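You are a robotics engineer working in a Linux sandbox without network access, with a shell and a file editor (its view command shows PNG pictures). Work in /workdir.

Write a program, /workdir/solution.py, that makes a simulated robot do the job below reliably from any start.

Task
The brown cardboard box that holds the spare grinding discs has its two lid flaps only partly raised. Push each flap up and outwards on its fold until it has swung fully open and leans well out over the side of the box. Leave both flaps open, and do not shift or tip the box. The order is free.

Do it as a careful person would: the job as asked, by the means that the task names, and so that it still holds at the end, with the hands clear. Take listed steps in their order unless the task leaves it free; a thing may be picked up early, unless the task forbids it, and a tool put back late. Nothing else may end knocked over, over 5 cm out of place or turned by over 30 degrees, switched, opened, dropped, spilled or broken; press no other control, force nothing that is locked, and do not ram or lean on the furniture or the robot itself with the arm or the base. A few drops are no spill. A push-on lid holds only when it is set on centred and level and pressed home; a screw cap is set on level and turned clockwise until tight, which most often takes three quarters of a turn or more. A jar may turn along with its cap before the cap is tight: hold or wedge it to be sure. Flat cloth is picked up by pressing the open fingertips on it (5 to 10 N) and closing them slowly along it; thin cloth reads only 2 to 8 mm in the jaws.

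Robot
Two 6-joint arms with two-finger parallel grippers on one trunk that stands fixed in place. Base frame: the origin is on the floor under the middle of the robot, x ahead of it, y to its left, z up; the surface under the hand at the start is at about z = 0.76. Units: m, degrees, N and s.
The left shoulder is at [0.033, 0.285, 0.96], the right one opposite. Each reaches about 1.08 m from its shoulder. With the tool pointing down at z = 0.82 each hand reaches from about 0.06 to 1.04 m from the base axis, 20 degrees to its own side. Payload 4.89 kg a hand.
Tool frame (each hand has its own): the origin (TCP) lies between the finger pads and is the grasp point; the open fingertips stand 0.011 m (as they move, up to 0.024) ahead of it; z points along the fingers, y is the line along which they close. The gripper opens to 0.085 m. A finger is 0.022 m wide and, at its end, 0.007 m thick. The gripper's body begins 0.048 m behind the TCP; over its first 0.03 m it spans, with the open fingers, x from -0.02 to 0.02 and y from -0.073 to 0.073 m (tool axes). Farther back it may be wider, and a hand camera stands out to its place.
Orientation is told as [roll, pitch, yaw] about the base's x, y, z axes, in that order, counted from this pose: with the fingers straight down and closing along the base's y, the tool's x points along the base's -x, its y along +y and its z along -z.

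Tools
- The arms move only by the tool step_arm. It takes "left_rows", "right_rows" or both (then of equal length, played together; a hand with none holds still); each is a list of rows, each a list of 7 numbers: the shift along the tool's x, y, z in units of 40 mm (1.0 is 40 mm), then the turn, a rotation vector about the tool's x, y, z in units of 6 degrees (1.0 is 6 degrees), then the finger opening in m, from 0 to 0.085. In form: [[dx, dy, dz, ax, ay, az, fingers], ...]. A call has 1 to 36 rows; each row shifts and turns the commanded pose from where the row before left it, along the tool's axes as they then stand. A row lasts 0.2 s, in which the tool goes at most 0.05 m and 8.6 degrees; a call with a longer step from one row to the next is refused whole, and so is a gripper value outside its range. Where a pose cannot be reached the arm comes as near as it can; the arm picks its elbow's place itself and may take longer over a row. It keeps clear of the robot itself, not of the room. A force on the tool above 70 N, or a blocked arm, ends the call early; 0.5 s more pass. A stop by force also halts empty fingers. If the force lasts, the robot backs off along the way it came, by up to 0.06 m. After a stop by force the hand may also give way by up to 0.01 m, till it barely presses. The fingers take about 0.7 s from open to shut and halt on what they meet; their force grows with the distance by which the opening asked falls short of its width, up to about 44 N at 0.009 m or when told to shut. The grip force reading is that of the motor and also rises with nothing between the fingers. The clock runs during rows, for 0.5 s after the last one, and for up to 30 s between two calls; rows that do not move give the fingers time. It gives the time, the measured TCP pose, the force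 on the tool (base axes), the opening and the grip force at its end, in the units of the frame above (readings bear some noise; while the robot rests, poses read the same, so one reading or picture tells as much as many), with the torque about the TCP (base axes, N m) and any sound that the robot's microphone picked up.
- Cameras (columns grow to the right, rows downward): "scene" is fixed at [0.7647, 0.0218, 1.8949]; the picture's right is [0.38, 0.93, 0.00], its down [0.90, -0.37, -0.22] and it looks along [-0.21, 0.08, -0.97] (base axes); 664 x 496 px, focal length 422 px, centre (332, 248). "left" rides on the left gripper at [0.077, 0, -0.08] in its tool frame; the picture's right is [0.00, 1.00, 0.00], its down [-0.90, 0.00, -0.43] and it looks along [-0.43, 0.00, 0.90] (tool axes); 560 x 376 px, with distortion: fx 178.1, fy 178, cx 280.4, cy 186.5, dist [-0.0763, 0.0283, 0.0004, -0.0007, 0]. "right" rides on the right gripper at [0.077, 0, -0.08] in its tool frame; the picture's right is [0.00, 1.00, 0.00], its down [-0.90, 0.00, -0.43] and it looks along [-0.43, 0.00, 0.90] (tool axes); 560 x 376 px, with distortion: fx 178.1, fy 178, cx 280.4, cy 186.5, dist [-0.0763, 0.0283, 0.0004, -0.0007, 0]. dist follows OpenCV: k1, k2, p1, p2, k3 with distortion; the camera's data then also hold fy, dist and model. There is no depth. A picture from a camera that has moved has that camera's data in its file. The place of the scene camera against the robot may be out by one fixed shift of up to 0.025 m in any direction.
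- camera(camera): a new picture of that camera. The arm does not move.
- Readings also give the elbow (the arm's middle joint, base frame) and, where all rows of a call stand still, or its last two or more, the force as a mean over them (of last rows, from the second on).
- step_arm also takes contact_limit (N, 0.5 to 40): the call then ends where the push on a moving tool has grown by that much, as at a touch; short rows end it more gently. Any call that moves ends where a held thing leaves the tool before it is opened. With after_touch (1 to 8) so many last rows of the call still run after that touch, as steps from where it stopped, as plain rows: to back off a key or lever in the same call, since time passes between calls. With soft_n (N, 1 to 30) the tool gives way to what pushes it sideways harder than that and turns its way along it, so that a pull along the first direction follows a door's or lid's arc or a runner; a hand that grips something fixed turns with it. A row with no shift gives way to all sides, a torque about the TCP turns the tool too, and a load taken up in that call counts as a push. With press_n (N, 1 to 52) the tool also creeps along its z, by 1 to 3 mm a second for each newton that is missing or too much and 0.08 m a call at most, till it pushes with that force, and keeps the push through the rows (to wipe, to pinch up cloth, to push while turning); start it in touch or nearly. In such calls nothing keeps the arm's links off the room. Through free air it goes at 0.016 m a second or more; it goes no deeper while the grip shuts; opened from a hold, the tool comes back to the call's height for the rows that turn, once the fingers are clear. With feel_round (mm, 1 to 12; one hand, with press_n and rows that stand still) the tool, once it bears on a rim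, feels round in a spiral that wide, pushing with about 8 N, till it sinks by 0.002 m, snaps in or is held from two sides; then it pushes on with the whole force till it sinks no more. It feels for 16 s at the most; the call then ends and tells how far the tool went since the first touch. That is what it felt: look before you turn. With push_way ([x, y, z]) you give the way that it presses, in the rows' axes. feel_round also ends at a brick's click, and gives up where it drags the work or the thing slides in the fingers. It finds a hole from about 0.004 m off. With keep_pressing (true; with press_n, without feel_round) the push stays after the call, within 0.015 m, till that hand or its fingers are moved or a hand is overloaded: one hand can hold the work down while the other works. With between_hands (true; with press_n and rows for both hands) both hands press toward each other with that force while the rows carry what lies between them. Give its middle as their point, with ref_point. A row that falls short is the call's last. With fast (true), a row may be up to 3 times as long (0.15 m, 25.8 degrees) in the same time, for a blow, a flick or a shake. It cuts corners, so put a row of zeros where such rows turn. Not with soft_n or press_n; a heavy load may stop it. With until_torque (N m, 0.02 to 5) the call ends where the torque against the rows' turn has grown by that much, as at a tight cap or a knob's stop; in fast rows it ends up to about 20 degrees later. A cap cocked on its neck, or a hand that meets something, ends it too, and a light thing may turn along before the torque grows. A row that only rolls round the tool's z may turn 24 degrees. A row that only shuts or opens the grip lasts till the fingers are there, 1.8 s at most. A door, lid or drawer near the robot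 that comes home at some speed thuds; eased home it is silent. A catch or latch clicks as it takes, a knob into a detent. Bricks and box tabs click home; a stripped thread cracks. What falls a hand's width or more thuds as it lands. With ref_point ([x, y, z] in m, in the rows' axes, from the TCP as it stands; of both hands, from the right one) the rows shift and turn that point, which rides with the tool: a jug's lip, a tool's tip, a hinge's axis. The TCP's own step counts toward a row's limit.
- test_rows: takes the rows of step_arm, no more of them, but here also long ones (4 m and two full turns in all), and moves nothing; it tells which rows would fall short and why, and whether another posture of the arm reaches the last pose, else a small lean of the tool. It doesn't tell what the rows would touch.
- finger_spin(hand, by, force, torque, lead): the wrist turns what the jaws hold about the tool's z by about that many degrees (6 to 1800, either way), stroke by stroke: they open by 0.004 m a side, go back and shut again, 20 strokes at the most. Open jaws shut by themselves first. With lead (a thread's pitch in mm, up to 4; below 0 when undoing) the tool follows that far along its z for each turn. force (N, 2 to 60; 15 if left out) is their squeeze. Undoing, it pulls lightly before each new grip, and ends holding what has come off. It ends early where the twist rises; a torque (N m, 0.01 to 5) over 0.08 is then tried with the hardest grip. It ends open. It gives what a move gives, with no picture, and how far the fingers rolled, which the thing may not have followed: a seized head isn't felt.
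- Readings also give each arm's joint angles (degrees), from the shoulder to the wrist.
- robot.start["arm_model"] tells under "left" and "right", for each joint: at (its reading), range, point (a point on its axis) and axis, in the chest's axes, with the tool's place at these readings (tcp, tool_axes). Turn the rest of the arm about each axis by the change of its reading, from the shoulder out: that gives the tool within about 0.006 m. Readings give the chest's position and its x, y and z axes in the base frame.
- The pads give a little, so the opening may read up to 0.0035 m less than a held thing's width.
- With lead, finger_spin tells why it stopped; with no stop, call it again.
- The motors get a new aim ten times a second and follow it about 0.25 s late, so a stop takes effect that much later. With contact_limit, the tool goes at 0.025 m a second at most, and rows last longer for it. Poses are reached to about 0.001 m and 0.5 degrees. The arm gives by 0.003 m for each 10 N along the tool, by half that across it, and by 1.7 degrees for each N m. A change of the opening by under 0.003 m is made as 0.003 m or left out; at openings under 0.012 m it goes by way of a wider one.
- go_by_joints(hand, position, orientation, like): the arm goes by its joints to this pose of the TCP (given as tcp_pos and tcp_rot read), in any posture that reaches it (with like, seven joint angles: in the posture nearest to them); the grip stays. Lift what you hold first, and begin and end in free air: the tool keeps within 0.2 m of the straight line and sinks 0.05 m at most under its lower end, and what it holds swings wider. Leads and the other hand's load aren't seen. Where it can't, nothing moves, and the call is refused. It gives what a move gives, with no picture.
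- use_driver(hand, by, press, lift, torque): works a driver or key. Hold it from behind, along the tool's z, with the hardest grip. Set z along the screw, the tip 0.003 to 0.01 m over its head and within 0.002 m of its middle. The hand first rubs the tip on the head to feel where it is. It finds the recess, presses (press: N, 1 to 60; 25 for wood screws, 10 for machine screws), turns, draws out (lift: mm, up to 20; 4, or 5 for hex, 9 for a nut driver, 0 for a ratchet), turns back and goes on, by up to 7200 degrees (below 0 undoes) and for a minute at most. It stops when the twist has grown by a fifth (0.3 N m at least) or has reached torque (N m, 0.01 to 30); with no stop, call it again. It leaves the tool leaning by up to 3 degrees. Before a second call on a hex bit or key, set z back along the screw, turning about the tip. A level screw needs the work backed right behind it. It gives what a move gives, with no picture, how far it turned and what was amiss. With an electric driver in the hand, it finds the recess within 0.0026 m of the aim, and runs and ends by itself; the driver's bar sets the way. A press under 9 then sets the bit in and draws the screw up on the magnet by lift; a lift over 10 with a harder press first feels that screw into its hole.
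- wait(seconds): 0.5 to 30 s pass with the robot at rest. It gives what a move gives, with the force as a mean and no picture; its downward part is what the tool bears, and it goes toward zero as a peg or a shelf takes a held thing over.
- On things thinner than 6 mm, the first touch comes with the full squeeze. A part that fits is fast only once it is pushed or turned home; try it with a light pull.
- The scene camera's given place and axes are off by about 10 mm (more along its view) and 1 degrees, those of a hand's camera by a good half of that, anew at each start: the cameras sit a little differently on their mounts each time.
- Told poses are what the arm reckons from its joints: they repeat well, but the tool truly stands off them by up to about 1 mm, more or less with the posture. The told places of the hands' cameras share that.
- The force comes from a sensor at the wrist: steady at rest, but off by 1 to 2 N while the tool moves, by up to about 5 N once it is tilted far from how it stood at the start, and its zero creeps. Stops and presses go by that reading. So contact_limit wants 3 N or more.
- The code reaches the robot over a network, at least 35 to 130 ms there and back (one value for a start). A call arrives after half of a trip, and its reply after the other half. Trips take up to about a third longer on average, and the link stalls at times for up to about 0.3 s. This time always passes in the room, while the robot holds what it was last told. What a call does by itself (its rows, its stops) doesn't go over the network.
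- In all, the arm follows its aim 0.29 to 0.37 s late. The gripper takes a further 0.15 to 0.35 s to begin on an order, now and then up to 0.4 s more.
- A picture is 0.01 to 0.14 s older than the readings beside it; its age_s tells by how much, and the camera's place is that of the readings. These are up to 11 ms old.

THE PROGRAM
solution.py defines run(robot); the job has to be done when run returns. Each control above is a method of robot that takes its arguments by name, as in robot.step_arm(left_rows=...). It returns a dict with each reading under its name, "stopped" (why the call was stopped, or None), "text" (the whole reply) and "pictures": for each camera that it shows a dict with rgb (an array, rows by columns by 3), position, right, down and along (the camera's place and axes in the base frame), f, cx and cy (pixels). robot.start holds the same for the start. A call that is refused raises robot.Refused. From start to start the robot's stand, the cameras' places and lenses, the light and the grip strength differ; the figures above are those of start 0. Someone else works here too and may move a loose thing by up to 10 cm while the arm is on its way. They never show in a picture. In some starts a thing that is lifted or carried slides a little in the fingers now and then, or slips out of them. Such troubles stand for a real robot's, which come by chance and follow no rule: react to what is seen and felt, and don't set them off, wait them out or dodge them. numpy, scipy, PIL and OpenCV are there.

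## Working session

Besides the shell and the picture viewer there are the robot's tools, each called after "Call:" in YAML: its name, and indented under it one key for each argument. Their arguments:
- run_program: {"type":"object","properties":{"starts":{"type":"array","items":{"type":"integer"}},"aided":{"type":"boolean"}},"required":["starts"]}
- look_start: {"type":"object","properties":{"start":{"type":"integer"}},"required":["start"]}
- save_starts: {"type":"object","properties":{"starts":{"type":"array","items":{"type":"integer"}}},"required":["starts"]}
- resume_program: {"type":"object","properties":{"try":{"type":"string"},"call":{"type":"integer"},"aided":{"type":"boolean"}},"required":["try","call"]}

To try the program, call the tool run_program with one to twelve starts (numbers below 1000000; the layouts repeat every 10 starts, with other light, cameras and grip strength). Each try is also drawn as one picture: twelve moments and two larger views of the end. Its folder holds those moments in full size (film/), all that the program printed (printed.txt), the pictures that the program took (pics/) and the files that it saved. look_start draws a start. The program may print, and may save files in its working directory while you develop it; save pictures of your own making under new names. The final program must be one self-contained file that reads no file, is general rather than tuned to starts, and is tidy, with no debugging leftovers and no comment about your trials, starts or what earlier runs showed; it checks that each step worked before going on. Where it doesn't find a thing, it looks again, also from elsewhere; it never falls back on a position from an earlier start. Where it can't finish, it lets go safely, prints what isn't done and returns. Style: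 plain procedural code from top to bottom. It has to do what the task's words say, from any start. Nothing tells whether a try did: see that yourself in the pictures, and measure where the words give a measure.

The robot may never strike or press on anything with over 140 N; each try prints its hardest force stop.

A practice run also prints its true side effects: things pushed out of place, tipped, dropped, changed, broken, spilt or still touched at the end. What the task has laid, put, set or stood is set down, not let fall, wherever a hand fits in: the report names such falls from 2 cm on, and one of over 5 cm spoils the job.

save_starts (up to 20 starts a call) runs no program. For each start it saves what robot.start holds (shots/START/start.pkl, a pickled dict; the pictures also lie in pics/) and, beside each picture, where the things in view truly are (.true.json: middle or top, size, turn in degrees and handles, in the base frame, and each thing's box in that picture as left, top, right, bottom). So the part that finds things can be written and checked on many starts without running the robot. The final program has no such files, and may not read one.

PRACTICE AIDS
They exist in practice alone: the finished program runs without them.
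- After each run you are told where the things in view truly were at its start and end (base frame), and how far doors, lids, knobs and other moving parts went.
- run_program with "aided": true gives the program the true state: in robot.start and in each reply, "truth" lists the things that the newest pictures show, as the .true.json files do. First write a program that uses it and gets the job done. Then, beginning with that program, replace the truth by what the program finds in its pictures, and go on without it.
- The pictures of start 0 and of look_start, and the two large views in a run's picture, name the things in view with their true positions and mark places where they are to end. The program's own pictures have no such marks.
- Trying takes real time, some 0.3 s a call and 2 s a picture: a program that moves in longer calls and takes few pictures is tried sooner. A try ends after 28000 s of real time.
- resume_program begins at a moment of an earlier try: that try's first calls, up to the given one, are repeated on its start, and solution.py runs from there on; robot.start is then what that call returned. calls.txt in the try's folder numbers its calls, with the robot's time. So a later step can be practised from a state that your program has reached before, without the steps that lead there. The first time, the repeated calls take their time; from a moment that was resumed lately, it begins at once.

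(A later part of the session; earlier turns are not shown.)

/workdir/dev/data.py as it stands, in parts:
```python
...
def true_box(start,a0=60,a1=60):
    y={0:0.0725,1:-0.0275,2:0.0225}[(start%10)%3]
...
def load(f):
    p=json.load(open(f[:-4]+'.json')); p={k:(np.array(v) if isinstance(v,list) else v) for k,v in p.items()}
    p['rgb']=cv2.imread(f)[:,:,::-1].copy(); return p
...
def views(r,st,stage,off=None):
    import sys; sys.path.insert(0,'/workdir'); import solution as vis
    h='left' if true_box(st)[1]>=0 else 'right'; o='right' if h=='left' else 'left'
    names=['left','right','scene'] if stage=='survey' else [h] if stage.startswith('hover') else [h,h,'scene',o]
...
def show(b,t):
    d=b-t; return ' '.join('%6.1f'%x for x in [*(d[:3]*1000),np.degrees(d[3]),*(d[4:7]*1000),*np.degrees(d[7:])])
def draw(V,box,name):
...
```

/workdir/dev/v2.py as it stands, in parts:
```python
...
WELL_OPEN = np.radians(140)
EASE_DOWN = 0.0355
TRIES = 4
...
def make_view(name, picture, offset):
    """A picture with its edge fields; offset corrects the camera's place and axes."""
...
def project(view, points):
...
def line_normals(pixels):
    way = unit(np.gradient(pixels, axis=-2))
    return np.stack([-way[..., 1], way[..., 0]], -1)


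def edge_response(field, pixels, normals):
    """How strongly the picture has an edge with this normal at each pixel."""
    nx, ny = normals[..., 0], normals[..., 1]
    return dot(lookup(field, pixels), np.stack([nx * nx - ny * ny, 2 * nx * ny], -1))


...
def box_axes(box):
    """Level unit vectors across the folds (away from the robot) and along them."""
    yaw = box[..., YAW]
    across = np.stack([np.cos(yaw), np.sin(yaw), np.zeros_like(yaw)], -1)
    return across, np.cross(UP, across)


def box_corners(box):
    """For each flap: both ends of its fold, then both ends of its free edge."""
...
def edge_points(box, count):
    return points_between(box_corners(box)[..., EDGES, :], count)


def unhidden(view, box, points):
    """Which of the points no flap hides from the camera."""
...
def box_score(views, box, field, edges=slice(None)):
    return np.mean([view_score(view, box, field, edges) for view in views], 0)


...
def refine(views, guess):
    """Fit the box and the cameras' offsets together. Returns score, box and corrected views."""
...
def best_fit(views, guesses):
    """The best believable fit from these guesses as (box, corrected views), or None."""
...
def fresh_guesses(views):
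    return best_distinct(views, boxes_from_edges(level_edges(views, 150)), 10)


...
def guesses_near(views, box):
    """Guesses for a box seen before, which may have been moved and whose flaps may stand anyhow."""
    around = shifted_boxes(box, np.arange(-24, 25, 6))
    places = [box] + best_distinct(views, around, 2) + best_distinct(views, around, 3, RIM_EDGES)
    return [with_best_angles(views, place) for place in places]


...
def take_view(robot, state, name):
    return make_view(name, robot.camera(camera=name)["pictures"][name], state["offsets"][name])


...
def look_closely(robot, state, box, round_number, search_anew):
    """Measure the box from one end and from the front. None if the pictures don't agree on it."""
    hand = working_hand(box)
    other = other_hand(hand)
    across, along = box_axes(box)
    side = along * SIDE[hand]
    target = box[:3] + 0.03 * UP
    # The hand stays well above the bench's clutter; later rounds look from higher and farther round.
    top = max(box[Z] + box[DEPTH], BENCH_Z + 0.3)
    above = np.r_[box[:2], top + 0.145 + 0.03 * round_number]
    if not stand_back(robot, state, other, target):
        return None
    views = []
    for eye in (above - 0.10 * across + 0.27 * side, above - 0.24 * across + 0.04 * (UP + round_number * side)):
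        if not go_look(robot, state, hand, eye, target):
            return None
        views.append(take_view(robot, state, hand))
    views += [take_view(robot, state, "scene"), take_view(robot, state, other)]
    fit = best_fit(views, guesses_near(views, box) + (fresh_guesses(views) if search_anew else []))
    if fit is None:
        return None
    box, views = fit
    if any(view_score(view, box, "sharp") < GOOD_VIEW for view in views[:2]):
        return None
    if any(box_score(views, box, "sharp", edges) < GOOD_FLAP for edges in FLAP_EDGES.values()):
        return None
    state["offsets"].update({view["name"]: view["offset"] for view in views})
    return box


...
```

```bash
cd /workdir && cat dev/data.py; ls runs/012_start4/pics; cat runs/012_start4/pics/009_right.json
```

```text
import glob,json,cv2,pickle,numpy as np
YAW=np.radians(-6.55)
def true_box(start,a0=60,a1=60):
    y={0:0.0725,1:-0.0275,2:0.0225}[(start%10)%3]
    return np.array([0.816,y,0.98,YAW,0.1894,0.25,0.094,np.radians(a0),np.radians(a1)])
def load(f):
    p=json.load(open(f[:-4]+'.json')); p={k:(np.array(v) if isinstance(v,list) else v) for k,v in p.items()}
    p['rgb']=cv2.imread(f)[:,:,::-1].copy(); return p
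def runs():
    out={}
    for d in sorted(glob.glob('/workdir/runs/*/meta.json')):
        meta=json.load(open(d)); d=d[:-10]
        fs=[f for f in sorted(glob.glob(d+'/pics/*.png')) if '/000_' not in f]
        st=int(d.split('start')[-1])
        out[st]={(t,('scene' if c=='scene' else c)):load(f) for f,(t,c) in zip(fs,meta)}
    return out
def pick(r,st,stage):
    h='left' if true_box(st)[1]>=0 else 'right'; o='right' if h=='left' else 'left'
    if stage=='survey': return [r['survey',c] for c in ('left','right','scene')]
    if stage.startswith('hover'): return [r[stage,h]]
    return [r[stage+'_side',h],r[stage+'_front',h],r[stage+'_front','scene'],r[stage+'_front',o]]
def views(r,st,stage,off=None):
    import sys; sys.path.insert(0,'/workdir'); import solution as vis
    h='left' if true_box(st)[1]>=0 else 'right'; o='right' if h=='left' else 'left'
    names=['left','right','scene'] if stage=='survey' else [h] if stage.startswith('hover') else [h,h,'scene',o]
    return [vis.make_view(n,p,(off or {}).get(n,np.zeros(6))) for n,p in zip(names,pick(r,st,stage))]
def show(b,t):
    d=b-t; return ' '.join('%6.1f'%x for x in [*(d[:3]*1000),np.degrees(d[3]),*(d[4:7]*1000),*np.degrees(d[7:])])
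def draw(V,box,name):
    import sys; sys.path.insert(0,'/workdir'); import solution as vis
    ims=[]
    for v in V:
        im=cv2.resize(v['rgb'][:,:,::-1],None,fx=2,fy=2); P=vis.edge_points(box,10); px=vis.project(v,P); ok=vis.unhidden(v,box,P)
        for q in px[ok]: cv2.circle(im,tuple(int(x) for x in np.clip(q*2+1,-9999,9999)),2,(0,255,0),-1)
        c=px.reshape(-1,2).mean(0)*2
        ims.append(cv2.getRectSubPix(im,(480,480),(float(c[0]),float(c[1]))))
    im=np.hstack(ims)
    if name: cv2.imwrite(name,im)
    return im
000_left.json
000_left.png
000_right.json
000_right.png
000_scene.json
000_scene.png
003_scene.json
003_scene.png
004_left.json
004_left.png
005_right.json
005_right.png
009_right.json
009_right.png
011_right.json
011_right.png
012_scene.json
012_scene.png
013_left.json
013_left.png
019_right.json
019_right.png
028_right.json
028_right.png
030_right.json
030_right.png
031_scene.json
031_scene.png
032_left.json
032_left.png
041_right.json
041_right.png
051_right.json
051_right.png
053_right.json
053_right.png
054_scene.json
054_scene.png
055_left.json
055_left.png
{"position": [0.6792, -0.2837, 1.232], "right": [-0.8959, 0.4441, 0.0007], "down": [0.1816, 0.3647, 0.9133], "along": [0.4053, 0.8184, -0.4074], "f": 178.1, "cx": 280.4, "cy": 186.5, "fy": 178.0, "dist": [-0.0763, 0.0283, 0.0004, -0.0007, 0], "model": "radial", "age_s": 0.042}
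```

```bash
cd /workdir && cat > dev/replay.py <<'EOF'
import sys,glob,importlib.util,numpy as np,cv2
sys.path.insert(0,'/workdir/dev')
import data
def mod(path):
    spec=importlib.util.spec_from_file_location('solution',path); m=importlib.util.module_from_spec(spec); sys.modules['solution']=m; spec.loader.exec_module(m); return m
def pics(run):
    fs=[f for f in sorted(glob.glob(run+'/pics/*.png')) if '/000_' not in f]
    return [(f.split('_')[-1][:-4],data.load(f)) for f in fs]
def stages(run):
    """survey, then each close look (4 views)"""
    P=pics(run); out=[P[:3]]
    for i in range(3,len(P)):
        if P[i][0]=='scene': out.append(P[i-2:i+2])
    return out
def edge_err(S,b,t):
    cb,ct=S.box_corners(b),S.box_corners(t)
    r=[]
    for k in (2,6):
        d=(cb[k]+cb[k+1]-ct[k]-ct[k+1])/2
        r+= [1000*d@S.box_axes(t)[0],1000*d[2]]
    return np.round(r,1)
EOF
cat > dev/t8.py <<'EOF'
import sys; sys.path.insert(0,'/workdir/dev')
from replay import *
S=mod('/workdir/dev/v2.py')
run='/workdir/runs/012_start4'; st=4
G=stages(run)
V=[S.make_view(n,p,np.zeros(6)) for n,p in G[0]]
b0,_=S.best_fit(V,S.fresh_guesses(V)); t=data.true_box(st)
print('survey',data.show(b0,t))
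V=[S.make_view(n,p,np.zeros(6)) for n,p in G[1]]
gs=S.guesses_near(V,b0)+S.fresh_guesses(V)+[t]
fits=[S.refine(V,g) for g in gs]
for g,(s,b,c) in zip(gs,fits): print('%.3f'%s,data.show(b,t),'| from',data.show(g,t)[-14:])
s,b,c=max(fits[:-1],key=lambda f:f[0])
s2,b2,c2=fits[-1]
cv2.imwrite('/workdir/dev/o.png',np.vstack([data.draw(c,b,None),data.draw(c2,b2,None)]))
EOF
python3 dev/t8.py
```

```text
survey   -9.2    0.4   -0.6    0.5   -5.4   -0.4   12.6   14.5    0.7
0.513   -0.2    4.4   -6.6    0.9   -0.7    0.2   10.6   10.6    1.3 | from    15.0    0.0
0.513   -0.2    4.4   -6.6    0.9   -0.7    0.2   10.6   10.6    1.3 | from    15.0    0.0
0.396  -18.0   21.6   15.6   -1.0  -10.3   -3.3    7.8   16.1   -0.7 | from    21.0   -3.0
0.513   -0.2    4.4   -6.6    0.9   -0.7    0.2   10.6   10.6    1.3 | from    15.0    0.0
0.396  -18.0   21.6   15.6   -1.0  -10.3   -3.3    7.8   16.1   -0.7 | from    21.0   -3.0
0.434   -0.0    3.3   -5.7    0.7    0.7   -0.1   10.1    9.4    1.1 | from    15.0    0.0
0.484   -3.5    0.5    1.4    0.2    2.3    3.4   -0.1   -1.1    3.3 | from     5.0    5.0
0.354   10.6   28.9   76.6   -0.2  -77.2  -15.4  -26.9  -21.8  -24.9 | from   -25.0  -25.0
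0.419  -22.0   20.7   21.2   -0.2  -12.5  -10.4    4.8   14.8   -0.2 | from     5.0    5.0
0.348 -127.0  296.0 -102.2    5.4  -41.9  -40.6  -46.1   13.8    1.2 | from     5.0    5.0
0.354 -120.1  315.9 -171.3    5.5  -38.8  -20.8  -19.7   29.7   24.2 | from    20.0   20.0
0.448   -7.3    1.4    6.8    0.2   -4.0   -0.8   19.0   -3.8   -1.3 | from   -10.0  -10.0
0.461   -3.0    1.2    0.2    0.4   -0.6    3.4   -0.2    0.8    3.8 | from    20.0   20.0
0.317 -115.7  318.9 -158.7    6.5   23.3  -32.2   -2.4    2.1   -0.3 | from     5.0    5.0
0.395  -12.1    4.6   -9.0   -1.2   36.7   -1.4   26.4    0.9   -2.9 | from   -10.0  -10.0
0.377   14.5  -12.7  -19.2    0.6   15.3   20.5    6.1   -0.2    3.4 | from     5.0    5.0
0.513   -4.6    0.7    3.8    0.2   -2.8    0.5   -2.3   -1.4    4.0 | from     0.0    0.0
```

View /workdir/dev/o.png

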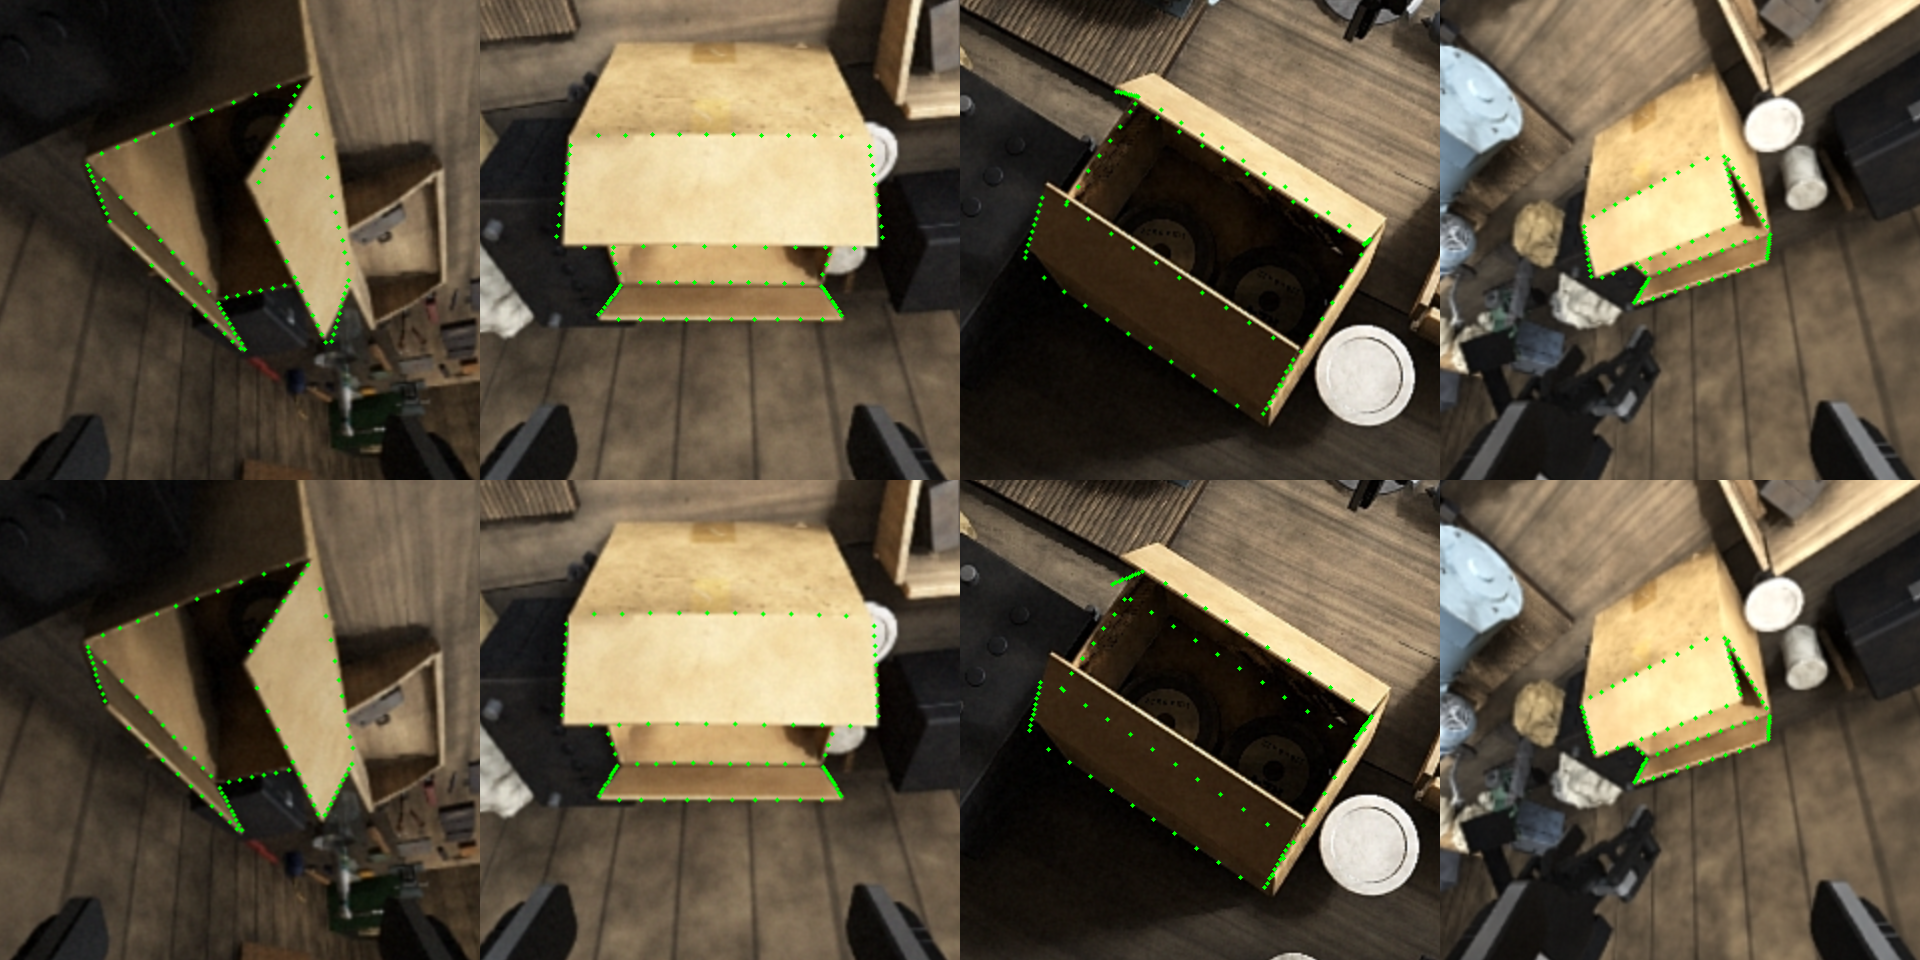

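```bash
cd /workdir && cat runs/005_start3/meta.json; echo; cat dev/collect.py | tail -60; ls runs; nproc
```

```text
[["survey", "left"], ["survey", "right"], ["survey", "scene"], ["s0_side", "left"], ["s0_front", "left"], ["s0_front", "scene"], ["s0_front", "right"], ["hover0", "left"], ["s1_side", "left"], ["s1_front", "left"], ["s1_front", "scene"], ["s1_front", "right"], ["hover1", "left"], ["s2_side", "left"], ["s2_front", "left"], ["s2_front", "scene"], ["s2_front", "right"]]
    for i in range(0,len(rows),36):
        s=robot.step_arm(**{h+'_rows':rows[i:i+36]},**kw)
        if s['stopped']: break
    if 0: print('  move',h,len(rows),'err',np.round(tool_pose(s,h)[0]-targets[-1][0],4),s[h+'_wrist_force'],'elbow',s[h+'_joint angles'][3],s['stopped'])
    return s
def aim(eye,target):
    d=target-eye
    R=tool_axes([0,-(np.degrees(np.arctan2(np.hypot(d[0],d[1]),-d[2]))-12),np.degrees(np.arctan2(d[1],d[0]))])
    return eye-R@LENS,R
def finger_pose(box,k,R,angle,overlap,gap=0.0):
    x,y,z,yaw,w,l,f=box[:7]
    out=(2*k-1)*np.array([np.cos(yaw),np.sin(yaw),0])
    d=-np.cos(angle)*out+np.sin(angle)*UP; n=-np.sin(angle)*out-np.cos(angle)*UP
    edge=box[:3]+w*out+f*d
    if R[:,2]@n<=0: c=edge-overlap*d
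    else: c=edge+overlap*R[:,2]; n=unit(n-(n@R[:,2])*R[:,2])
    c=c+n*(0.002+np.abs(n@R[:,:2])@[0.011,0.007])
    return c-0.024*R[:,2]-gap*out,R
def truth(s):
    F={x['name'].split()[0]:x for x in s['truth'] if 'flap' in x['name']}
    pf=np.array(F['front']['pivot']); pb=np.array(F['back']['pivot']); u=pb-pf
    return np.array([*(pf+pb)/2,np.arctan2(u[1],u[0]),np.linalg.norm(u)/2,0.126,0.09,np.radians(F['front']['now']),np.radians(F['back']['now'])])
def run(robot):
    s=robot.start; box=truth(s); meta=[]
    def snap(c,tag):
        r=robot.camera(camera=c); meta.append((tag,c))
    def log(tag):
        if 0: print(tag,s['t'],[(x['now'],x['pivot']) for x in s['truth'] if 'flap' in x['name']],[(x['centre'],x['tilt']) for x in s['truth'] if x['name']=='cardboard box'])
    for h in SIDE:
        s=move(robot,s,h,[aim(np.array([0.45,0.25*SIDE[h],1.38]),np.array([0.8,0,0.92]))],0.085)
    for c in ('left','right','scene'): snap(c,'survey')
    h='left' if box[1]>=0 else 'right'; other='right' if h=='left' else 'left'
    u=np.array([np.cos(box[3]),np.sin(box[3]),0]); v=np.cross(UP,u)*SIDE[h]; c=box[:3]
    def looks(tag):
        nonlocal s
        s=move(robot,s,h,[aim(c-0.10*u+0.27*v+0.24*UP,c+0.03*UP)],0.085); snap(h,tag+'_side')
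        s=move(robot,s,h,[aim(c-0.24*u+0.28*UP,c+0.03*UP)],0.085); snap(h,tag+'_front'); snap('scene',tag+'_front'); snap(other,tag+'_front')
    looks('s0')
    for k in (0,1):
        hinge=c+(2*k-1)*box[4]*u
        d=hinge-np.array([0.033,0.285*SIDE[h],0]); head=np.degrees(np.arctan2(d[1],d[0]))
        for lean in range(0,55,5):
            R=tool_axes([0,-lean,head]); a0=box[7+k]
            entry=finger_pose(box,k,R,a0,0.032,0.03)
            entry=(entry[0]+0.03*v,R)
            hover=(entry[0]+0.08*UP,R)
            arc=[finger_pose(box,k,R,a,np.interp(a,[a0,np.radians(100)],[0.032,0.022])) for a in np.linspace(a0,np.radians(135),9)]
            arc=[(p+0.03*v,R) for p,_ in arc]
            low=(arc[-1][0]-0.0345*UP,R); out=(arc[-1][0]+0.08*UP,R)
            far=0.015*unit(d*[1,1,0])
            t=robot.test_rows(**{h+'_rows':make_rows(tool_pose(s,h),[(p+far,R) for p,R in [hover,entry]+arc+[low,out]],0.0,9,999)})
            if 'fall short' not in t['text']: break
        pass
        s=move(robot,s,h,[hover],0.0); snap(h,f'hover{k}')
        s=move(robot,s,h,[entry],0.0,step=0.005,contact_limit=4); log('entry')
        s=move(robot,s,h,arc,0.0,step=0.005,contact_limit=4); log('arc')
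        s=move(robot,s,h,[low],0.0,step=0.001,contact_limit=3); print(k,lean,round(tool_pose(s,h)[0][2]-low[0][2],4),bool(s['stopped']),end='; ')
        s=move(robot,s,h,[(tool_pose(s,h)[0]+0.1*UP,R)],0.0,step=0.02); log('up')
        looks(f's{k+1}')
    json.dump(meta,open('meta.json','w'))
002_start0
003_start2
004_start1
004_start2
005_start10
005_start14
005_start17
005_start18
005_start3
005_start4
005_start5
005_start7
006_start100
006_start101
006_start102
007_start101
008_start101
009_start101
010_start101
011_start101
012_start1
012_start101
012_start2
012_start3
012_start4
012_start5
2
```

```bash
cd /workdir && cat > dev/t9.py <<'EOF'
import os
os.environ['OMP_NUM_THREADS']='1'; os.environ['OPENBLAS_NUM_THREADS']='1'
import sys; sys.path.insert(0,'/workdir/dev')
from replay import *
import pickle,time
cv2.setNumThreads(1)
S=mod('/workdir/dev/v2.py')
RUNS=[r for r in sorted(glob.glob('/workdir/runs/*')) if os.path.basename(r)[:3] in ('004','005','006','012') and not r.endswith('006_start101')]
def survey(run):
    G=stages(run); V=[S.make_view(n,p,np.zeros(6)) for n,p in G[0]]
    return S.best_fit(V,S.fresh_guesses(V))[0]
if os.path.exists('/workdir/dev/surveys.pkl'): SV=pickle.load(open('/workdir/dev/surveys.pkl','rb'))
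else:
    SV={r:survey(r) for r in RUNS}; pickle.dump(SV,open('/workdir/dev/surveys.pkl','wb'))
def register(view,box):
    """turn the camera so that the picture bears the box out best"""
    best=None
    pts=S.edge_points(box,6); px=S.project(view,pts); n=S.line_normals(px); seen=S.unhidden(view,box,pts)
    sh=np.stack(np.meshgrid(*[np.arange(-24,25,1.5)]*2),-1).reshape(-1,2)
    r=(np.minimum(S.edge_response(view['sharp'],px[None]+sh[:,None,None],n[None]),0.6)*seen).sum((1,2))
    d=sh[r.argmax()]/view['f']
    off=view['offset'].copy(); off[3:5]+=[d[1],-d[0]]
    return dict(view,offset=off)
def close(variant,pp,box,offs,anew):
    V=[S.make_view(n,p,offs[n]) for n,p in pp]
    if variant=='all':
        return S.best_fit(V,S.guesses_near(V,box)+(S.fresh_guesses(V) if anew else []))
    H=[v for v in V if v['name']!='scene']
    fit=S.best_fit(H,S.guesses_near(H,box)+(S.fresh_guesses(H) if anew else []))
    if variant=='hands' or fit is None: return fit
    b,H=fit
    sc=register([v for v in V if v['name']=='scene'][0],b)
    s,b,V=S.refine(H[:2]+[sc,H[2]],b)
    return b,V
variant=sys.argv[1]
E=[]
for run in RUNS:
    st=int(run.split('start')[-1]); G=stages(run); box=SV[run]; offs={n:np.zeros(6) for n in S.CAMERA_DOUBT}
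    line=[]
    for k,(a0,a1) in enumerate([(60,60),(150,60),(150,150)]):
        if k: box=box.copy(); box[6+k]=S.WELL_OPEN
        fit=close(variant,G[1+k],box,offs,k==0)
        if fit is None: line.append('NONE'); continue
        box,V=fit; offs.update({v['name']:v['offset'] for v in V}); t=data.true_box(st,a0,a1)
        e=edge_err(S,box,t)
        line.append('%.2f e%s z%5.1f a%5.1f%5.1f'%(S.box_score(V,box,'sharp'),' '.join('%5.1f'%x for x in (e[:2] if k==0 else e[2:])),1000*(box[2]-t[2]),*np.degrees(box[7:]-t[7:])))
        E.append([k,*(e[:2] if k==0 else e[2:]),1000*(box[2]-t[2]),*np.degrees(box[7:]-t[7:])])
    print('%-13s'%os.path.basename(run),' | '.join(line))
E=np.array(E)
for k in range(3):
    e=E[E[:,0]==k][:,1:]; print(k,'mean',e.mean(0).round(1),'sd',e.std(0).round(1),'max',np.abs(e).max(0).round(1))
EOF
time python3 dev/t9.py all > dev/o_all.txt; (python3 dev/t9.py hands > dev/o_hands.txt & python3 dev/t9.py reg > dev/o_reg.txt; wait); for v in all hands reg; do echo $v; cat dev/o_$v.txt; done
```

```text
all
004_start1    0.55 e -6.4   0.9 z -5.6 a  0.9  1.6 | 0.57 e  1.7   0.7 z -4.1 a -1.5  2.2 | 0.54 e  4.1  -5.3 z -4.8 a -0.1  1.0
004_start2    0.52 e -3.4  -2.1 z -2.7 a -0.3  2.6 | 0.55 e  0.9  -1.0 z -5.1 a -1.0  2.1 | 0.55 e -1.3  -5.1 z -5.3 a -0.7  0.7
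005_start10   0.56 e -2.6   2.8 z  1.8 a  0.5  2.7 | 0.54 e  3.1   4.3 z -0.7 a -0.3  2.2 | 0.55 e  3.1  -0.5 z -1.8 a -0.2  0.4
005_start14   0.55 e -4.0  -0.8 z -4.0 a  0.5  2.0 | 0.58 e  2.2  -1.5 z -5.7 a -1.6  2.1 | 0.56 e -2.4  -2.3 z -5.6 a -0.8 -1.6
005_start17   0.53 e -2.3   3.2 z  2.6 a  0.2  2.7 | 0.54 e  0.7   5.8 z  0.9 a  0.2  2.6 | 0.55 e -1.1   4.3 z  4.0 a  2.4 -0.9
005_start18   0.54 e -2.7   0.3 z -2.7 a -0.7  1.7 | 0.52 e  3.4   1.9 z -1.5 a -0.4  1.4 | 0.54 e  1.1  -2.6 z -3.5 a -0.3  0.2
005_start3    0.52 e -3.1  -2.6 z -6.5 a -0.8  1.0 | 0.52 e  1.3  -1.6 z -5.0 a  0.2  1.3 | 0.53 e -3.1  -5.5 z -7.0 a  0.4 -0.3
005_start4    0.51 e -7.3   5.9 z -2.7 a  4.6  1.5 | 0.57 e  3.5   2.8 z -1.7 a -0.1  2.4 | 0.57 e  0.0  -1.4 z -3.0 a -0.5 -0.2
005_start5    0.54 e -4.6  -0.4 z -1.3 a  0.1  1.6 | 0.52 e  0.3   0.2 z -2.8 a -0.1  1.6 | 0.52 e -1.7  -6.4 z -6.7 a -0.4  0.5
005_start7    0.53 e -3.4  -0.3 z -2.7 a  1.2  2.2 | 0.55 e  2.7   0.5 z -3.8 a -0.3  2.6 | 0.56 e -0.6  -1.4 z -4.4 a -0.2 -1.1
006_start100  0.55 e -4.3   1.4 z -0.7 a  0.5  1.0 | 0.52 e  1.5   0.8 z -2.8 a  0.7  0.9 | 0.52 e  2.3  -4.2 z -5.2 a  0.1  0.2
006_start102  0.54 e -3.5   3.9 z  1.8 a  0.3  1.3 | 0.55 e  0.9   4.9 z  1.9 a  1.0  1.4 | 0.55 e  1.8  -2.0 z -1.4 a  0.0  2.1
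012_start1    0.54 e -4.6  -0.8 z -6.4 a  0.9  1.8 | 0.56 e  2.0  -0.2 z -4.9 a -1.1  2.2 | 0.54 e  2.3  -2.7 z -1.7 a  1.6  1.3
012_start101  0.57 e -7.5  -4.7 z-10.3 a  1.4  2.2 | 0.57 e  2.4  -4.0 z-11.9 a -1.4  2.3 | 0.56 e  2.1  -7.0 z -9.5 a  0.3  0.2
012_start2    0.51 e -3.1  -0.4 z -0.5 a -1.0  1.5 | 0.56 e  1.7  -0.7 z -4.0 a -0.5  2.4 | 0.55 e -1.2  -4.4 z -4.6 a -0.7  0.8
012_start3    0.52 e -4.2  -1.9 z -5.8 a -0.6  1.2 | 0.52 e  0.4  -1.0 z -4.0 a  0.1  1.2 | 0.53 e -2.7  -5.1 z -5.5 a  0.8  0.4
012_start4    0.51 e-12.6  10.7 z -6.6 a 10.6  1.3 | 0.57 e  3.4   2.6 z -2.2 a -0.6  2.7 | 0.57 e  0.2  -0.5 z -3.1 a -0.4 -0.6
012_start5    0.53 e -4.7  -1.6 z -2.5 a -0.4  1.8 | 0.53 e  0.2   0.7 z -2.0 a  0.4  1.5 | 0.54 e -2.6  -4.6 z -5.8 a -0.4 -0.1
0 mean [-4.7  0.7 -3.   1.   1.8] sd [2.4 3.5 3.3 2.6 0.5] max [12.6 10.7 10.3 10.6  2.7]
1 mean [ 1.8  0.8 -3.3 -0.3  2. ] sd [1.1 2.4 2.9 0.7 0.5] max [ 3.5  5.8 11.9  1.6  2.7]
2 mean [ 0.  -3.2 -4.2  0.   0.2] sd [2.1 2.6 2.8 0.8 0.9] max [4.1 7.  9.5 2.4 2.1]
hands
004_start1    0.55 e -5.4   1.2 z  1.1 a  1.6  4.5 | 0.57 e  0.2   0.6 z -4.8 a -1.1  3.1 | 0.55 e  2.3  -4.1 z -3.7 a  0.2  0.3
004_start2    0.52 e -2.6  -2.9 z -0.3 a -1.1  4.0 | 0.54 e  0.4   0.1 z -4.8 a -0.9  2.9 | 0.54 e  0.2  -5.2 z -5.7 a -0.8  0.8
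005_start10   0.56 e -2.6   2.5 z  3.0 a  0.2  3.6 | 0.54 e  2.1   4.7 z -1.0 a -0.1  2.8 | 0.55 e  4.0  -1.1 z -1.9 a -0.4  0.9
005_start14   0.55 e -2.4  -2.3 z -1.3 a -0.2  3.5 | 0.58 e  1.3  -0.5 z -5.6 a -1.1  3.1 | 0.56 e -2.3  -2.5 z -5.7 a -0.5 -1.4
005_start17   0.55 e -1.6   1.7 z  2.5 a  0.3  3.3 | 0.56 e  0.6   5.3 z  1.2 a  0.6  3.3 | 0.55 e -1.1   0.7 z  1.5 a  1.1 -0.3
005_start18   0.53 e -2.2   0.1 z  1.0 a -0.4  4.3 | 0.53 e  2.5   2.8 z -1.5 a  0.2  3.1 | 0.54 e  2.3  -2.1 z -2.5 a  0.0  1.4
005_start3    0.51 e -0.9  -4.3 z -1.3 a -1.1  3.9 | 0.53 e -0.3  -0.8 z -5.0 a  0.7  2.2 | 0.54 e -2.3  -8.6 z -8.2 a  0.1  1.5
005_start4    0.56 e -3.8   0.6 z  0.9 a -0.1  3.2 | 0.58 e  2.5   3.8 z -1.3 a  0.3  2.8 | 0.57 e -1.1   1.0 z -2.2 a -0.3 -1.4
005_start5    0.53 e -4.3  -1.0 z  0.5 a -0.5  2.6 | 0.52 e  0.2   0.5 z -4.1 a -1.3  2.4 | 0.53 e  0.8  -8.4 z -7.9 a -1.1  1.8
005_start7    0.55 e -3.5  -0.6 z -1.7 a  1.2  3.0 | 0.56 e  2.2   0.9 z -3.6 a -0.1  3.2 | 0.57 e -2.9   0.2 z -3.4 a -0.2 -2.0
006_start100  0.55 e -4.0  -1.1 z -1.5 a  0.5  3.8 | 0.52 e  0.4   2.0 z -3.5 a  0.9  2.0 | 0.55 e  4.8  -6.6 z -5.1 a  0.9  1.4
006_start102  0.55 e -4.0   2.0 z  2.9 a  0.4  4.1 | 0.55 e -0.8   6.3 z  0.8 a  0.8  3.3 | 0.55 e  1.0  -0.8 z -0.5 a  0.0  1.7
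012_start1    0.57 e -3.4  -1.5 z -1.8 a -0.0  3.7 | 0.56 e -1.2   2.3 z -3.4 a  0.0  3.1 | 0.56 e -2.5  -1.0 z -2.7 a  1.0 -0.2
012_start101  0.57 e -6.8  -6.3 z -9.0 a  0.2  3.6 | 0.58 e  1.8  -3.4 z-11.9 a -1.2  3.3 | 0.56 e  8.1 -11.1 z-11.0 a  0.1  1.4
012_start2    0.52 e -2.3  -2.7 z -0.8 a -1.4  3.3 | 0.56 e  1.0   0.1 z -4.1 a -0.3  3.1 | 0.54 e  0.4  -4.8 z -4.7 a -1.0  1.2
012_start3    0.52 e -3.0  -3.6 z -2.2 a -0.3  3.6 | 0.51 e -1.0   0.0 z -4.0 a  0.8  2.4 | 0.54 e -2.1  -8.4 z -7.3 a  0.4  1.9
012_start4    0.57 e -3.0   0.5 z  2.2 a -1.4  3.3 | 0.57 e  2.2   3.4 z -1.7 a  0.0  3.1 | 0.56 e  3.8  -0.4 z -1.0 a  0.9 -0.2
012_start5    0.52 e -4.4  -1.6 z -1.1 a  0.7  3.3 | 0.53 e  1.5   0.0 z -3.2 a -0.3  2.0 | 0.54 e -0.3  -6.8 z -6.9 a -0.8  1.0
0 mean [-3.3 -1.1 -0.4 -0.1  3.6] sd [1.4 2.3 2.7 0.8 0.5] max [6.8 6.3 9.  1.6 4.5]
1 mean [ 0.9  1.6 -3.4 -0.1  2.8] sd [1.2 2.4 2.8 0.7 0.4] max [ 2.5  6.3 11.9  1.3  3.3]
2 mean [ 0.7 -3.9 -4.4 -0.   0.5] sd [2.9 3.6 3.1 0.7 1.2] max [ 8.1 11.1 11.   1.1  2. ]
reg
004_start1    0.55 e -6.3   1.1 z -5.0 a  0.8  1.7 | 0.56 e  1.6   0.6 z -4.2 a -1.5  2.2 | 0.54 e  4.0  -5.5 z -4.9 a -0.1  1.1
004_start2    0.51 e -3.2  -0.9 z -0.4 a -0.6  1.9 | 0.55 e  1.5  -0.9 z -4.8 a -0.8  2.5 | 0.55 e -1.3  -5.0 z -5.3 a -0.6  0.6
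005_start10   0.55 e -2.7   3.7 z  3.5 a  0.3  2.3 | 0.53 e  3.3   3.7 z -1.1 a -0.4  2.2 | 0.56 e  2.7  -0.0 z -1.6 a -0.1  0.0
005_start14   0.55 e -3.9  -0.9 z -3.7 a  0.5  2.0 | 0.58 e  1.4   0.7 z -3.1 a -0.7  2.0 | 0.56 e -1.9  -2.6 z -5.6 a -0.8 -1.3
005_start17   0.53 e -2.2   3.3 z  2.9 a  0.2  2.6 | 0.53 e  0.8   5.8 z  0.8 a  0.2  2.6 | 0.55 e  0.2   2.0 z  2.0 a  1.5 -0.7
005_start18   0.52 e -1.7   1.0 z  0.6 a -1.0  1.3 | 0.52 e  2.7   3.4 z  0.9 a  0.9  1.7 | 0.53 e  0.2  -0.2 z -1.1 a  0.6  0.4
005_start3    0.51 e -2.0  -2.7 z -4.2 a -0.9  1.2 | 0.52 e  1.4  -1.6 z -5.0 a  0.5  1.5 | 0.53 e -3.1  -5.7 z -7.1 a  0.4 -0.2
005_start4    0.55 e -4.1   1.5 z  0.2 a  0.2  2.3 | 0.57 e  3.7   2.8 z -1.7 a -0.1  2.4 | 0.57 e  0.1  -1.4 z -3.0 a -0.4 -0.1
005_start5    0.54 e -4.4  -0.9 z -1.3 a -0.1  1.7 | 0.51 e  1.2  -1.0 z -4.1 a -1.4  1.7 | 0.52 e -1.3  -6.7 z -6.8 a -0.4  0.7
005_start7    0.53 e -2.9   0.2 z -3.0 a  0.9  1.4 | 0.55 e  2.6   0.6 z -3.6 a -0.2  2.6 | 0.56 e -0.9  -1.2 z -4.3 a -0.2 -1.1
006_start100  0.55 e -4.1   1.7 z  0.4 a  0.5  1.2 | 0.52 e  1.8   1.4 z -2.7 a  0.9  1.3 | 0.52 e  1.7  -3.8 z -5.2 a  0.2 -0.0
006_start102  0.54 e -3.3   3.7 z  3.8 a  0.1  1.8 | 0.55 e  0.1   5.1 z  0.3 a  0.3  0.9 | 0.55 e  1.8  -2.5 z -2.9 a -1.1  1.4
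012_start1    0.54 e -5.5   1.0 z -3.5 a  0.6  1.8 | 0.55 e  0.9   0.0 z -4.5 a -1.1  1.6 | 0.54 e  3.2  -5.0 z -4.4 a  0.5  1.1
012_start101  0.56 e -7.3  -4.3 z-10.1 a  1.1  2.2 | 0.57 e  2.4  -3.9 z-12.0 a -1.5  2.3 | 0.55 e  3.0  -8.8 z-11.8 a -0.9 -0.0
012_start2    0.50 e -3.1   0.0 z  0.7 a -0.9  1.8 | 0.56 e  1.7  -0.5 z -3.9 a -0.5  2.4 | 0.55 e -1.2  -4.4 z -4.6 a -0.7  0.8
012_start3    0.52 e -3.8  -2.0 z -4.3 a -0.8  1.4 | 0.52 e  0.7  -0.8 z -3.4 a  0.4  1.6 | 0.53 e -2.6  -5.6 z -6.0 a  0.8  0.3
012_start4    0.55 e -3.3   1.6 z  2.0 a -1.0  2.7 | 0.57 e  3.4   2.9 z -1.8 a -0.5  2.8 | 0.57 e  0.4  -0.5 z -3.0 a -0.5 -0.5
012_start5    0.53 e -4.8  -1.5 z -2.4 a -0.4  1.8 | 0.53 e  1.6  -0.8 z -3.7 a -0.7  1.7 | 0.54 e -2.0  -5.3 z -5.9 a -0.4  0.3
0 mean [-3.8  0.3 -1.3 -0.   1.8] sd [1.4 2.1 3.5 0.7 0.4] max [ 7.3  4.3 10.1  1.1  2.7]
1 mean [ 1.8  1.  -3.2 -0.3  2. ] sd [1.  2.5 2.8 0.7 0.5] max [ 3.7  5.8 12.   1.5  2.8]
2 mean [ 0.2 -3.5 -4.5 -0.1  0.2] sd [2.1 2.7 2.8 0.7 0.7] max [ 4.   8.8 11.8  1.5  1.4]
real	3m7.787s
user	3m4.325s
sys	0m3.318s
```

```bash
cd /workdir && cat dev/t7.py; echo -----; cat dev/t6.py
```

```text
import sys; sys.path.insert(0,'/workdir')
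from data import *
from solution import *
R=runs()
for st in R:
    out=[]
    for stage in ('survey','s0'):
        V=views(R[st],st,stage); T=true_box(st); W=[]
        for v in V:
            c=box_corners(T); c=np.vstack([c,c[[0,1,4,5]]-0.22*UP]); m=np.zeros(v['rgb'].shape[:2],np.uint8)
            cv2.fillConvexPoly(m,cv2.convexHull(project(v,c).astype(np.int32)),255); m=cv2.dilate(m,np.ones((25,25)))
            im=cv2.inpaint(v['rgb'],m,3,cv2.INPAINT_TELEA); a=cv2.GaussianBlur(m,(0,0),3)[...,None]/255.
            im=(im*(1-a)+cv2.GaussianBlur(im,(0,0),8)*a).astype(np.uint8)
            W.append(make_view(v['name'],dict(v,rgb=im),np.zeros(6)))
        fits=[refine(W,g) for g in fresh_guesses(W)]
        out.append('%s %.2f / carton-like %.2f'%(stage,max(f[0] for f in fits),max([0]+[f[0] for f in fits if is_cardboard(f[2],f[1])])))
    print(st,out)
black=[make_view(v['name'],dict(v,rgb=v['rgb']*0),np.zeros(6)) for v in V]
print(best_fit(black,fresh_guesses(black)),best_fit(black,guesses_near(black,T)))
-----
import sys; sys.path.insert(0,'/workdir')
from data import *
from solution import *
R=runs(); rng=np.random.default_rng(1); rec=[]
for st in R:
    for stage,a in (('survey',(60,60)),('s0',(60,60)),('s1',(150,60)),('s2',(150,150))):
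        V=views(R[st],st,stage); T=true_box(st,*a)
        G=[]
        if stage in('survey','s0'): G+=fresh_guesses(V)
        ok=[]
        if stage!='survey':
          for rep in range(2):
            b1=T.copy(); an=rng.uniform(0,6.3); b1[:2]+=0.1*np.array([np.cos(an),np.sin(an)]); b1[3]+=rng.uniform(-.2,.2); b1[7+rng.integers(2)]=rng.uniform(1,2.6)
            G+=guesses_near(V,b1)
        for g in G:
            s,b,F=refine(V,g); e=np.abs(box_corners(b)-box_corners(T)).max()
            rec.append((st,['survey','s0','s1','s2'].index(stage),e,s,min(box_score(F,b,'sharp',x) for x in FLAP_EDGES.values()),min(view_score(v,b,'sharp') for v in F[:2]),is_cardboard(F,b),box_score(F,b,'sharp',RIM_EDGES)))
rec=np.array(rec,float); np.save('rec.npy',rec)
np.set_printoptions(precision=2,suppress=True,linewidth=150)
for sg in range(4):
    r=rec[rec[:,1]==sg]
    best=np.array([r[r[:,0]==st][r[r[:,0]==st][:,3].argmax()] for st in R])
    print(sg,'best: maxerr %.3f'%best[:,2].max(),'min',best[:,3:].min(0))
    w=r[r[:,2]>0.03]; w=w[np.argsort(-w[:,3])[:6]]; print(w)
```

```bash
cd /workdir && cp dev/v2.py dev/v3.py && python3 - <<'EOF'
p='dev/v3.py'
s=open(p).read()
def rep(a,b):
    global s
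    assert s.count(a)==1,(a,s.count(a))
    s=s.replace(a,b)
rep('''    views += [take_view(robot, state, "scene"), take_view(robot, state, other)]
''','''    views.append(take_view(robot, state, other))
''')
rep("EASE_DOWN = 0.0355","EASE_DOWN = 0.05")
open(p,'w').write(s)
EOF
cp dev/v3.py solution.py
cd dev && export OMP_NUM_THREADS=1 OPENBLAS_NUM_THREADS=1
sed -e "s/V=views(R\[st\],st,stage); T=true_box(st)/V=[v for v in views(R[st],st,stage) if v['name']!='scene']; T=true_box(st)/" -e "s/for stage in ('survey','s0')/for stage in ('s0',)/" -e "s/for g in fresh_guesses(W)\]/for g in fresh_guesses(W)+guesses_near(W,T)]/" t7.py > t7h.py
sed -e "s/V=views(R\[st\],st,stage); T=/V=[v for v in views(R[st],st,stage) if v['name']!='scene']; T=/" -e "s/(('survey',(60,60)),/(/" -e "s/for sg in range(4)/for sg in range(1,4)/" t6.py > t6h.py
(python3 t7h.py > o7.txt 2>&1 & python3 t6h.py > o6.txt 2>&1; wait); cat o7.txt o6.txt
```

```text
1 ['s0 0.32 / carton-like 0.32']
2 ['s0 0.26 / carton-like 0.22']
10 ['s0 0.27 / carton-like 0.27']
14 ['s0 0.33 / carton-like 0.33']
17 ['s0 0.36 / carton-like 0.36']
18 ['s0 0.26 / carton-like 0.24']
3 ['s0 0.26 / carton-like 0.24']
4 ['s0 0.31 / carton-like 0.31']
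5 ['s0 0.27 / carton-like 0.23']
7 ['s0 0.27 / carton-like 0.27']
None None
1 best: maxerr 0.005 min [0.51 0.5  0.46 1.   0.43]
[[17.    1.    0.4   0.47  0.39  0.38  0.    0.55]
 [10.    1.    0.03  0.45  0.44  0.39  1.    0.37]
 [14.    1.    0.03  0.44  0.48  0.37  1.    0.4 ]
 [18.    1.    0.05  0.44  0.46  0.24  1.    0.39]
 [ 2.    1.    0.03  0.44  0.43  0.41  1.    0.37]
 [ 3.    1.    0.04  0.43  0.43  0.38  1.    0.33]]
2 best: maxerr 0.007 min [0.52 0.49 0.46 1.   0.53]
[[1.   2.   0.21 0.5  0.34 0.46 0.   0.54]
 [1.   2.   0.25 0.49 0.49 0.38 0.   0.47]
 [2.   2.   0.25 0.48 0.34 0.41 0.   0.54]
 [2.   2.   0.25 0.47 0.32 0.39 0.   0.54]
 [4.   2.   0.04 0.45 0.17 0.38 1.   0.57]
 [7.   2.   0.04 0.42 0.26 0.33 1.   0.46]]
3 best: maxerr 0.009 min [0.53 0.48 0.51 1.   0.52]
[[ 7.    3.    0.06  0.46  0.26  0.43  1.    0.55]
 [10.    3.    0.04  0.46  0.2   0.37  1.    0.56]
 [ 4.    3.    0.07  0.46  0.31  0.41  1.    0.57]
 [ 2.    3.    0.03  0.44  0.15  0.37  1.    0.53]
 [ 5.    3.    0.04  0.44  0.18  0.35  1.    0.52]
 [ 4.    3.    0.15  0.43  0.46  0.4   1.    0.35]]
```

```bash
cd /workdir && cat > dev/fault.txt <<'EOF'


_count = {"fit": 0, "measure": 0, "push": 0}
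_plain_best = best_fit
_plain_close = look_closely
_logged_measure = measure_box
_plain_push = push_flap


def best_fit(views, guesses):
    fit = _plain_best(views, guesses)
    if any(v["name"] == "scene" for v in views):
        _count["fit"] += 1
        print("lookout", _count["fit"], None if fit is None else np.round(fit[0], 3).tolist())
        if "lookouts" in CASE and _count["fit"] < 5:
            return None
    return fit


def look_closely(robot, state, box, round_number, search_anew):
    b = _plain_close(robot, state, box, round_number, search_anew)
    if "rounds" in CASE:
        print("round", round_number, None if b is None else np.round(b, 3).tolist())
        if round_number < 2 and _count["measure"] < 2:
            return None
    return b


def measure_box(robot, state, box, search_anew=False):
    b = _logged_measure(robot, state, box, search_anew)
    _count["measure"] += 1
    if b is not None and _count["measure"] in SHIFTS:
        b = b.copy()
        b[:3] += SHIFTS[_count["measure"]]
        print("   estimate shifted by", SHIFTS[_count["measure"]])
    return b


def push_flap(robot, state, hand, box, poses):
    _count["push"] += 1
    return _plain_push(robot, state, hand, box, poses)


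_plain_move = move


def move(robot, state, hand, targets, opening, step=0.035, **options):
    if len(targets) == 9 and _count["push"] in FALSE_STOPS:
        _plain_move(robot, state, hand, targets[:FALSE_STOPS[_count["push"]]], opening, step, **options)
        print("   false stop")
        return False
    return _plain_move(robot, state, hand, targets, opening, step, **options)


if "blind" in CASE:
    def box_still_there(view, box):
        return True
EOF
mk(){ (cat dev/v3.py dev/logwrap.txt; echo "$1"; cat dev/fault.txt) > solution.py; }; mk 'CASE="lookouts rounds"; SHIFTS={}; FALSE_STOPS={}'
```

```text
(no output)
```

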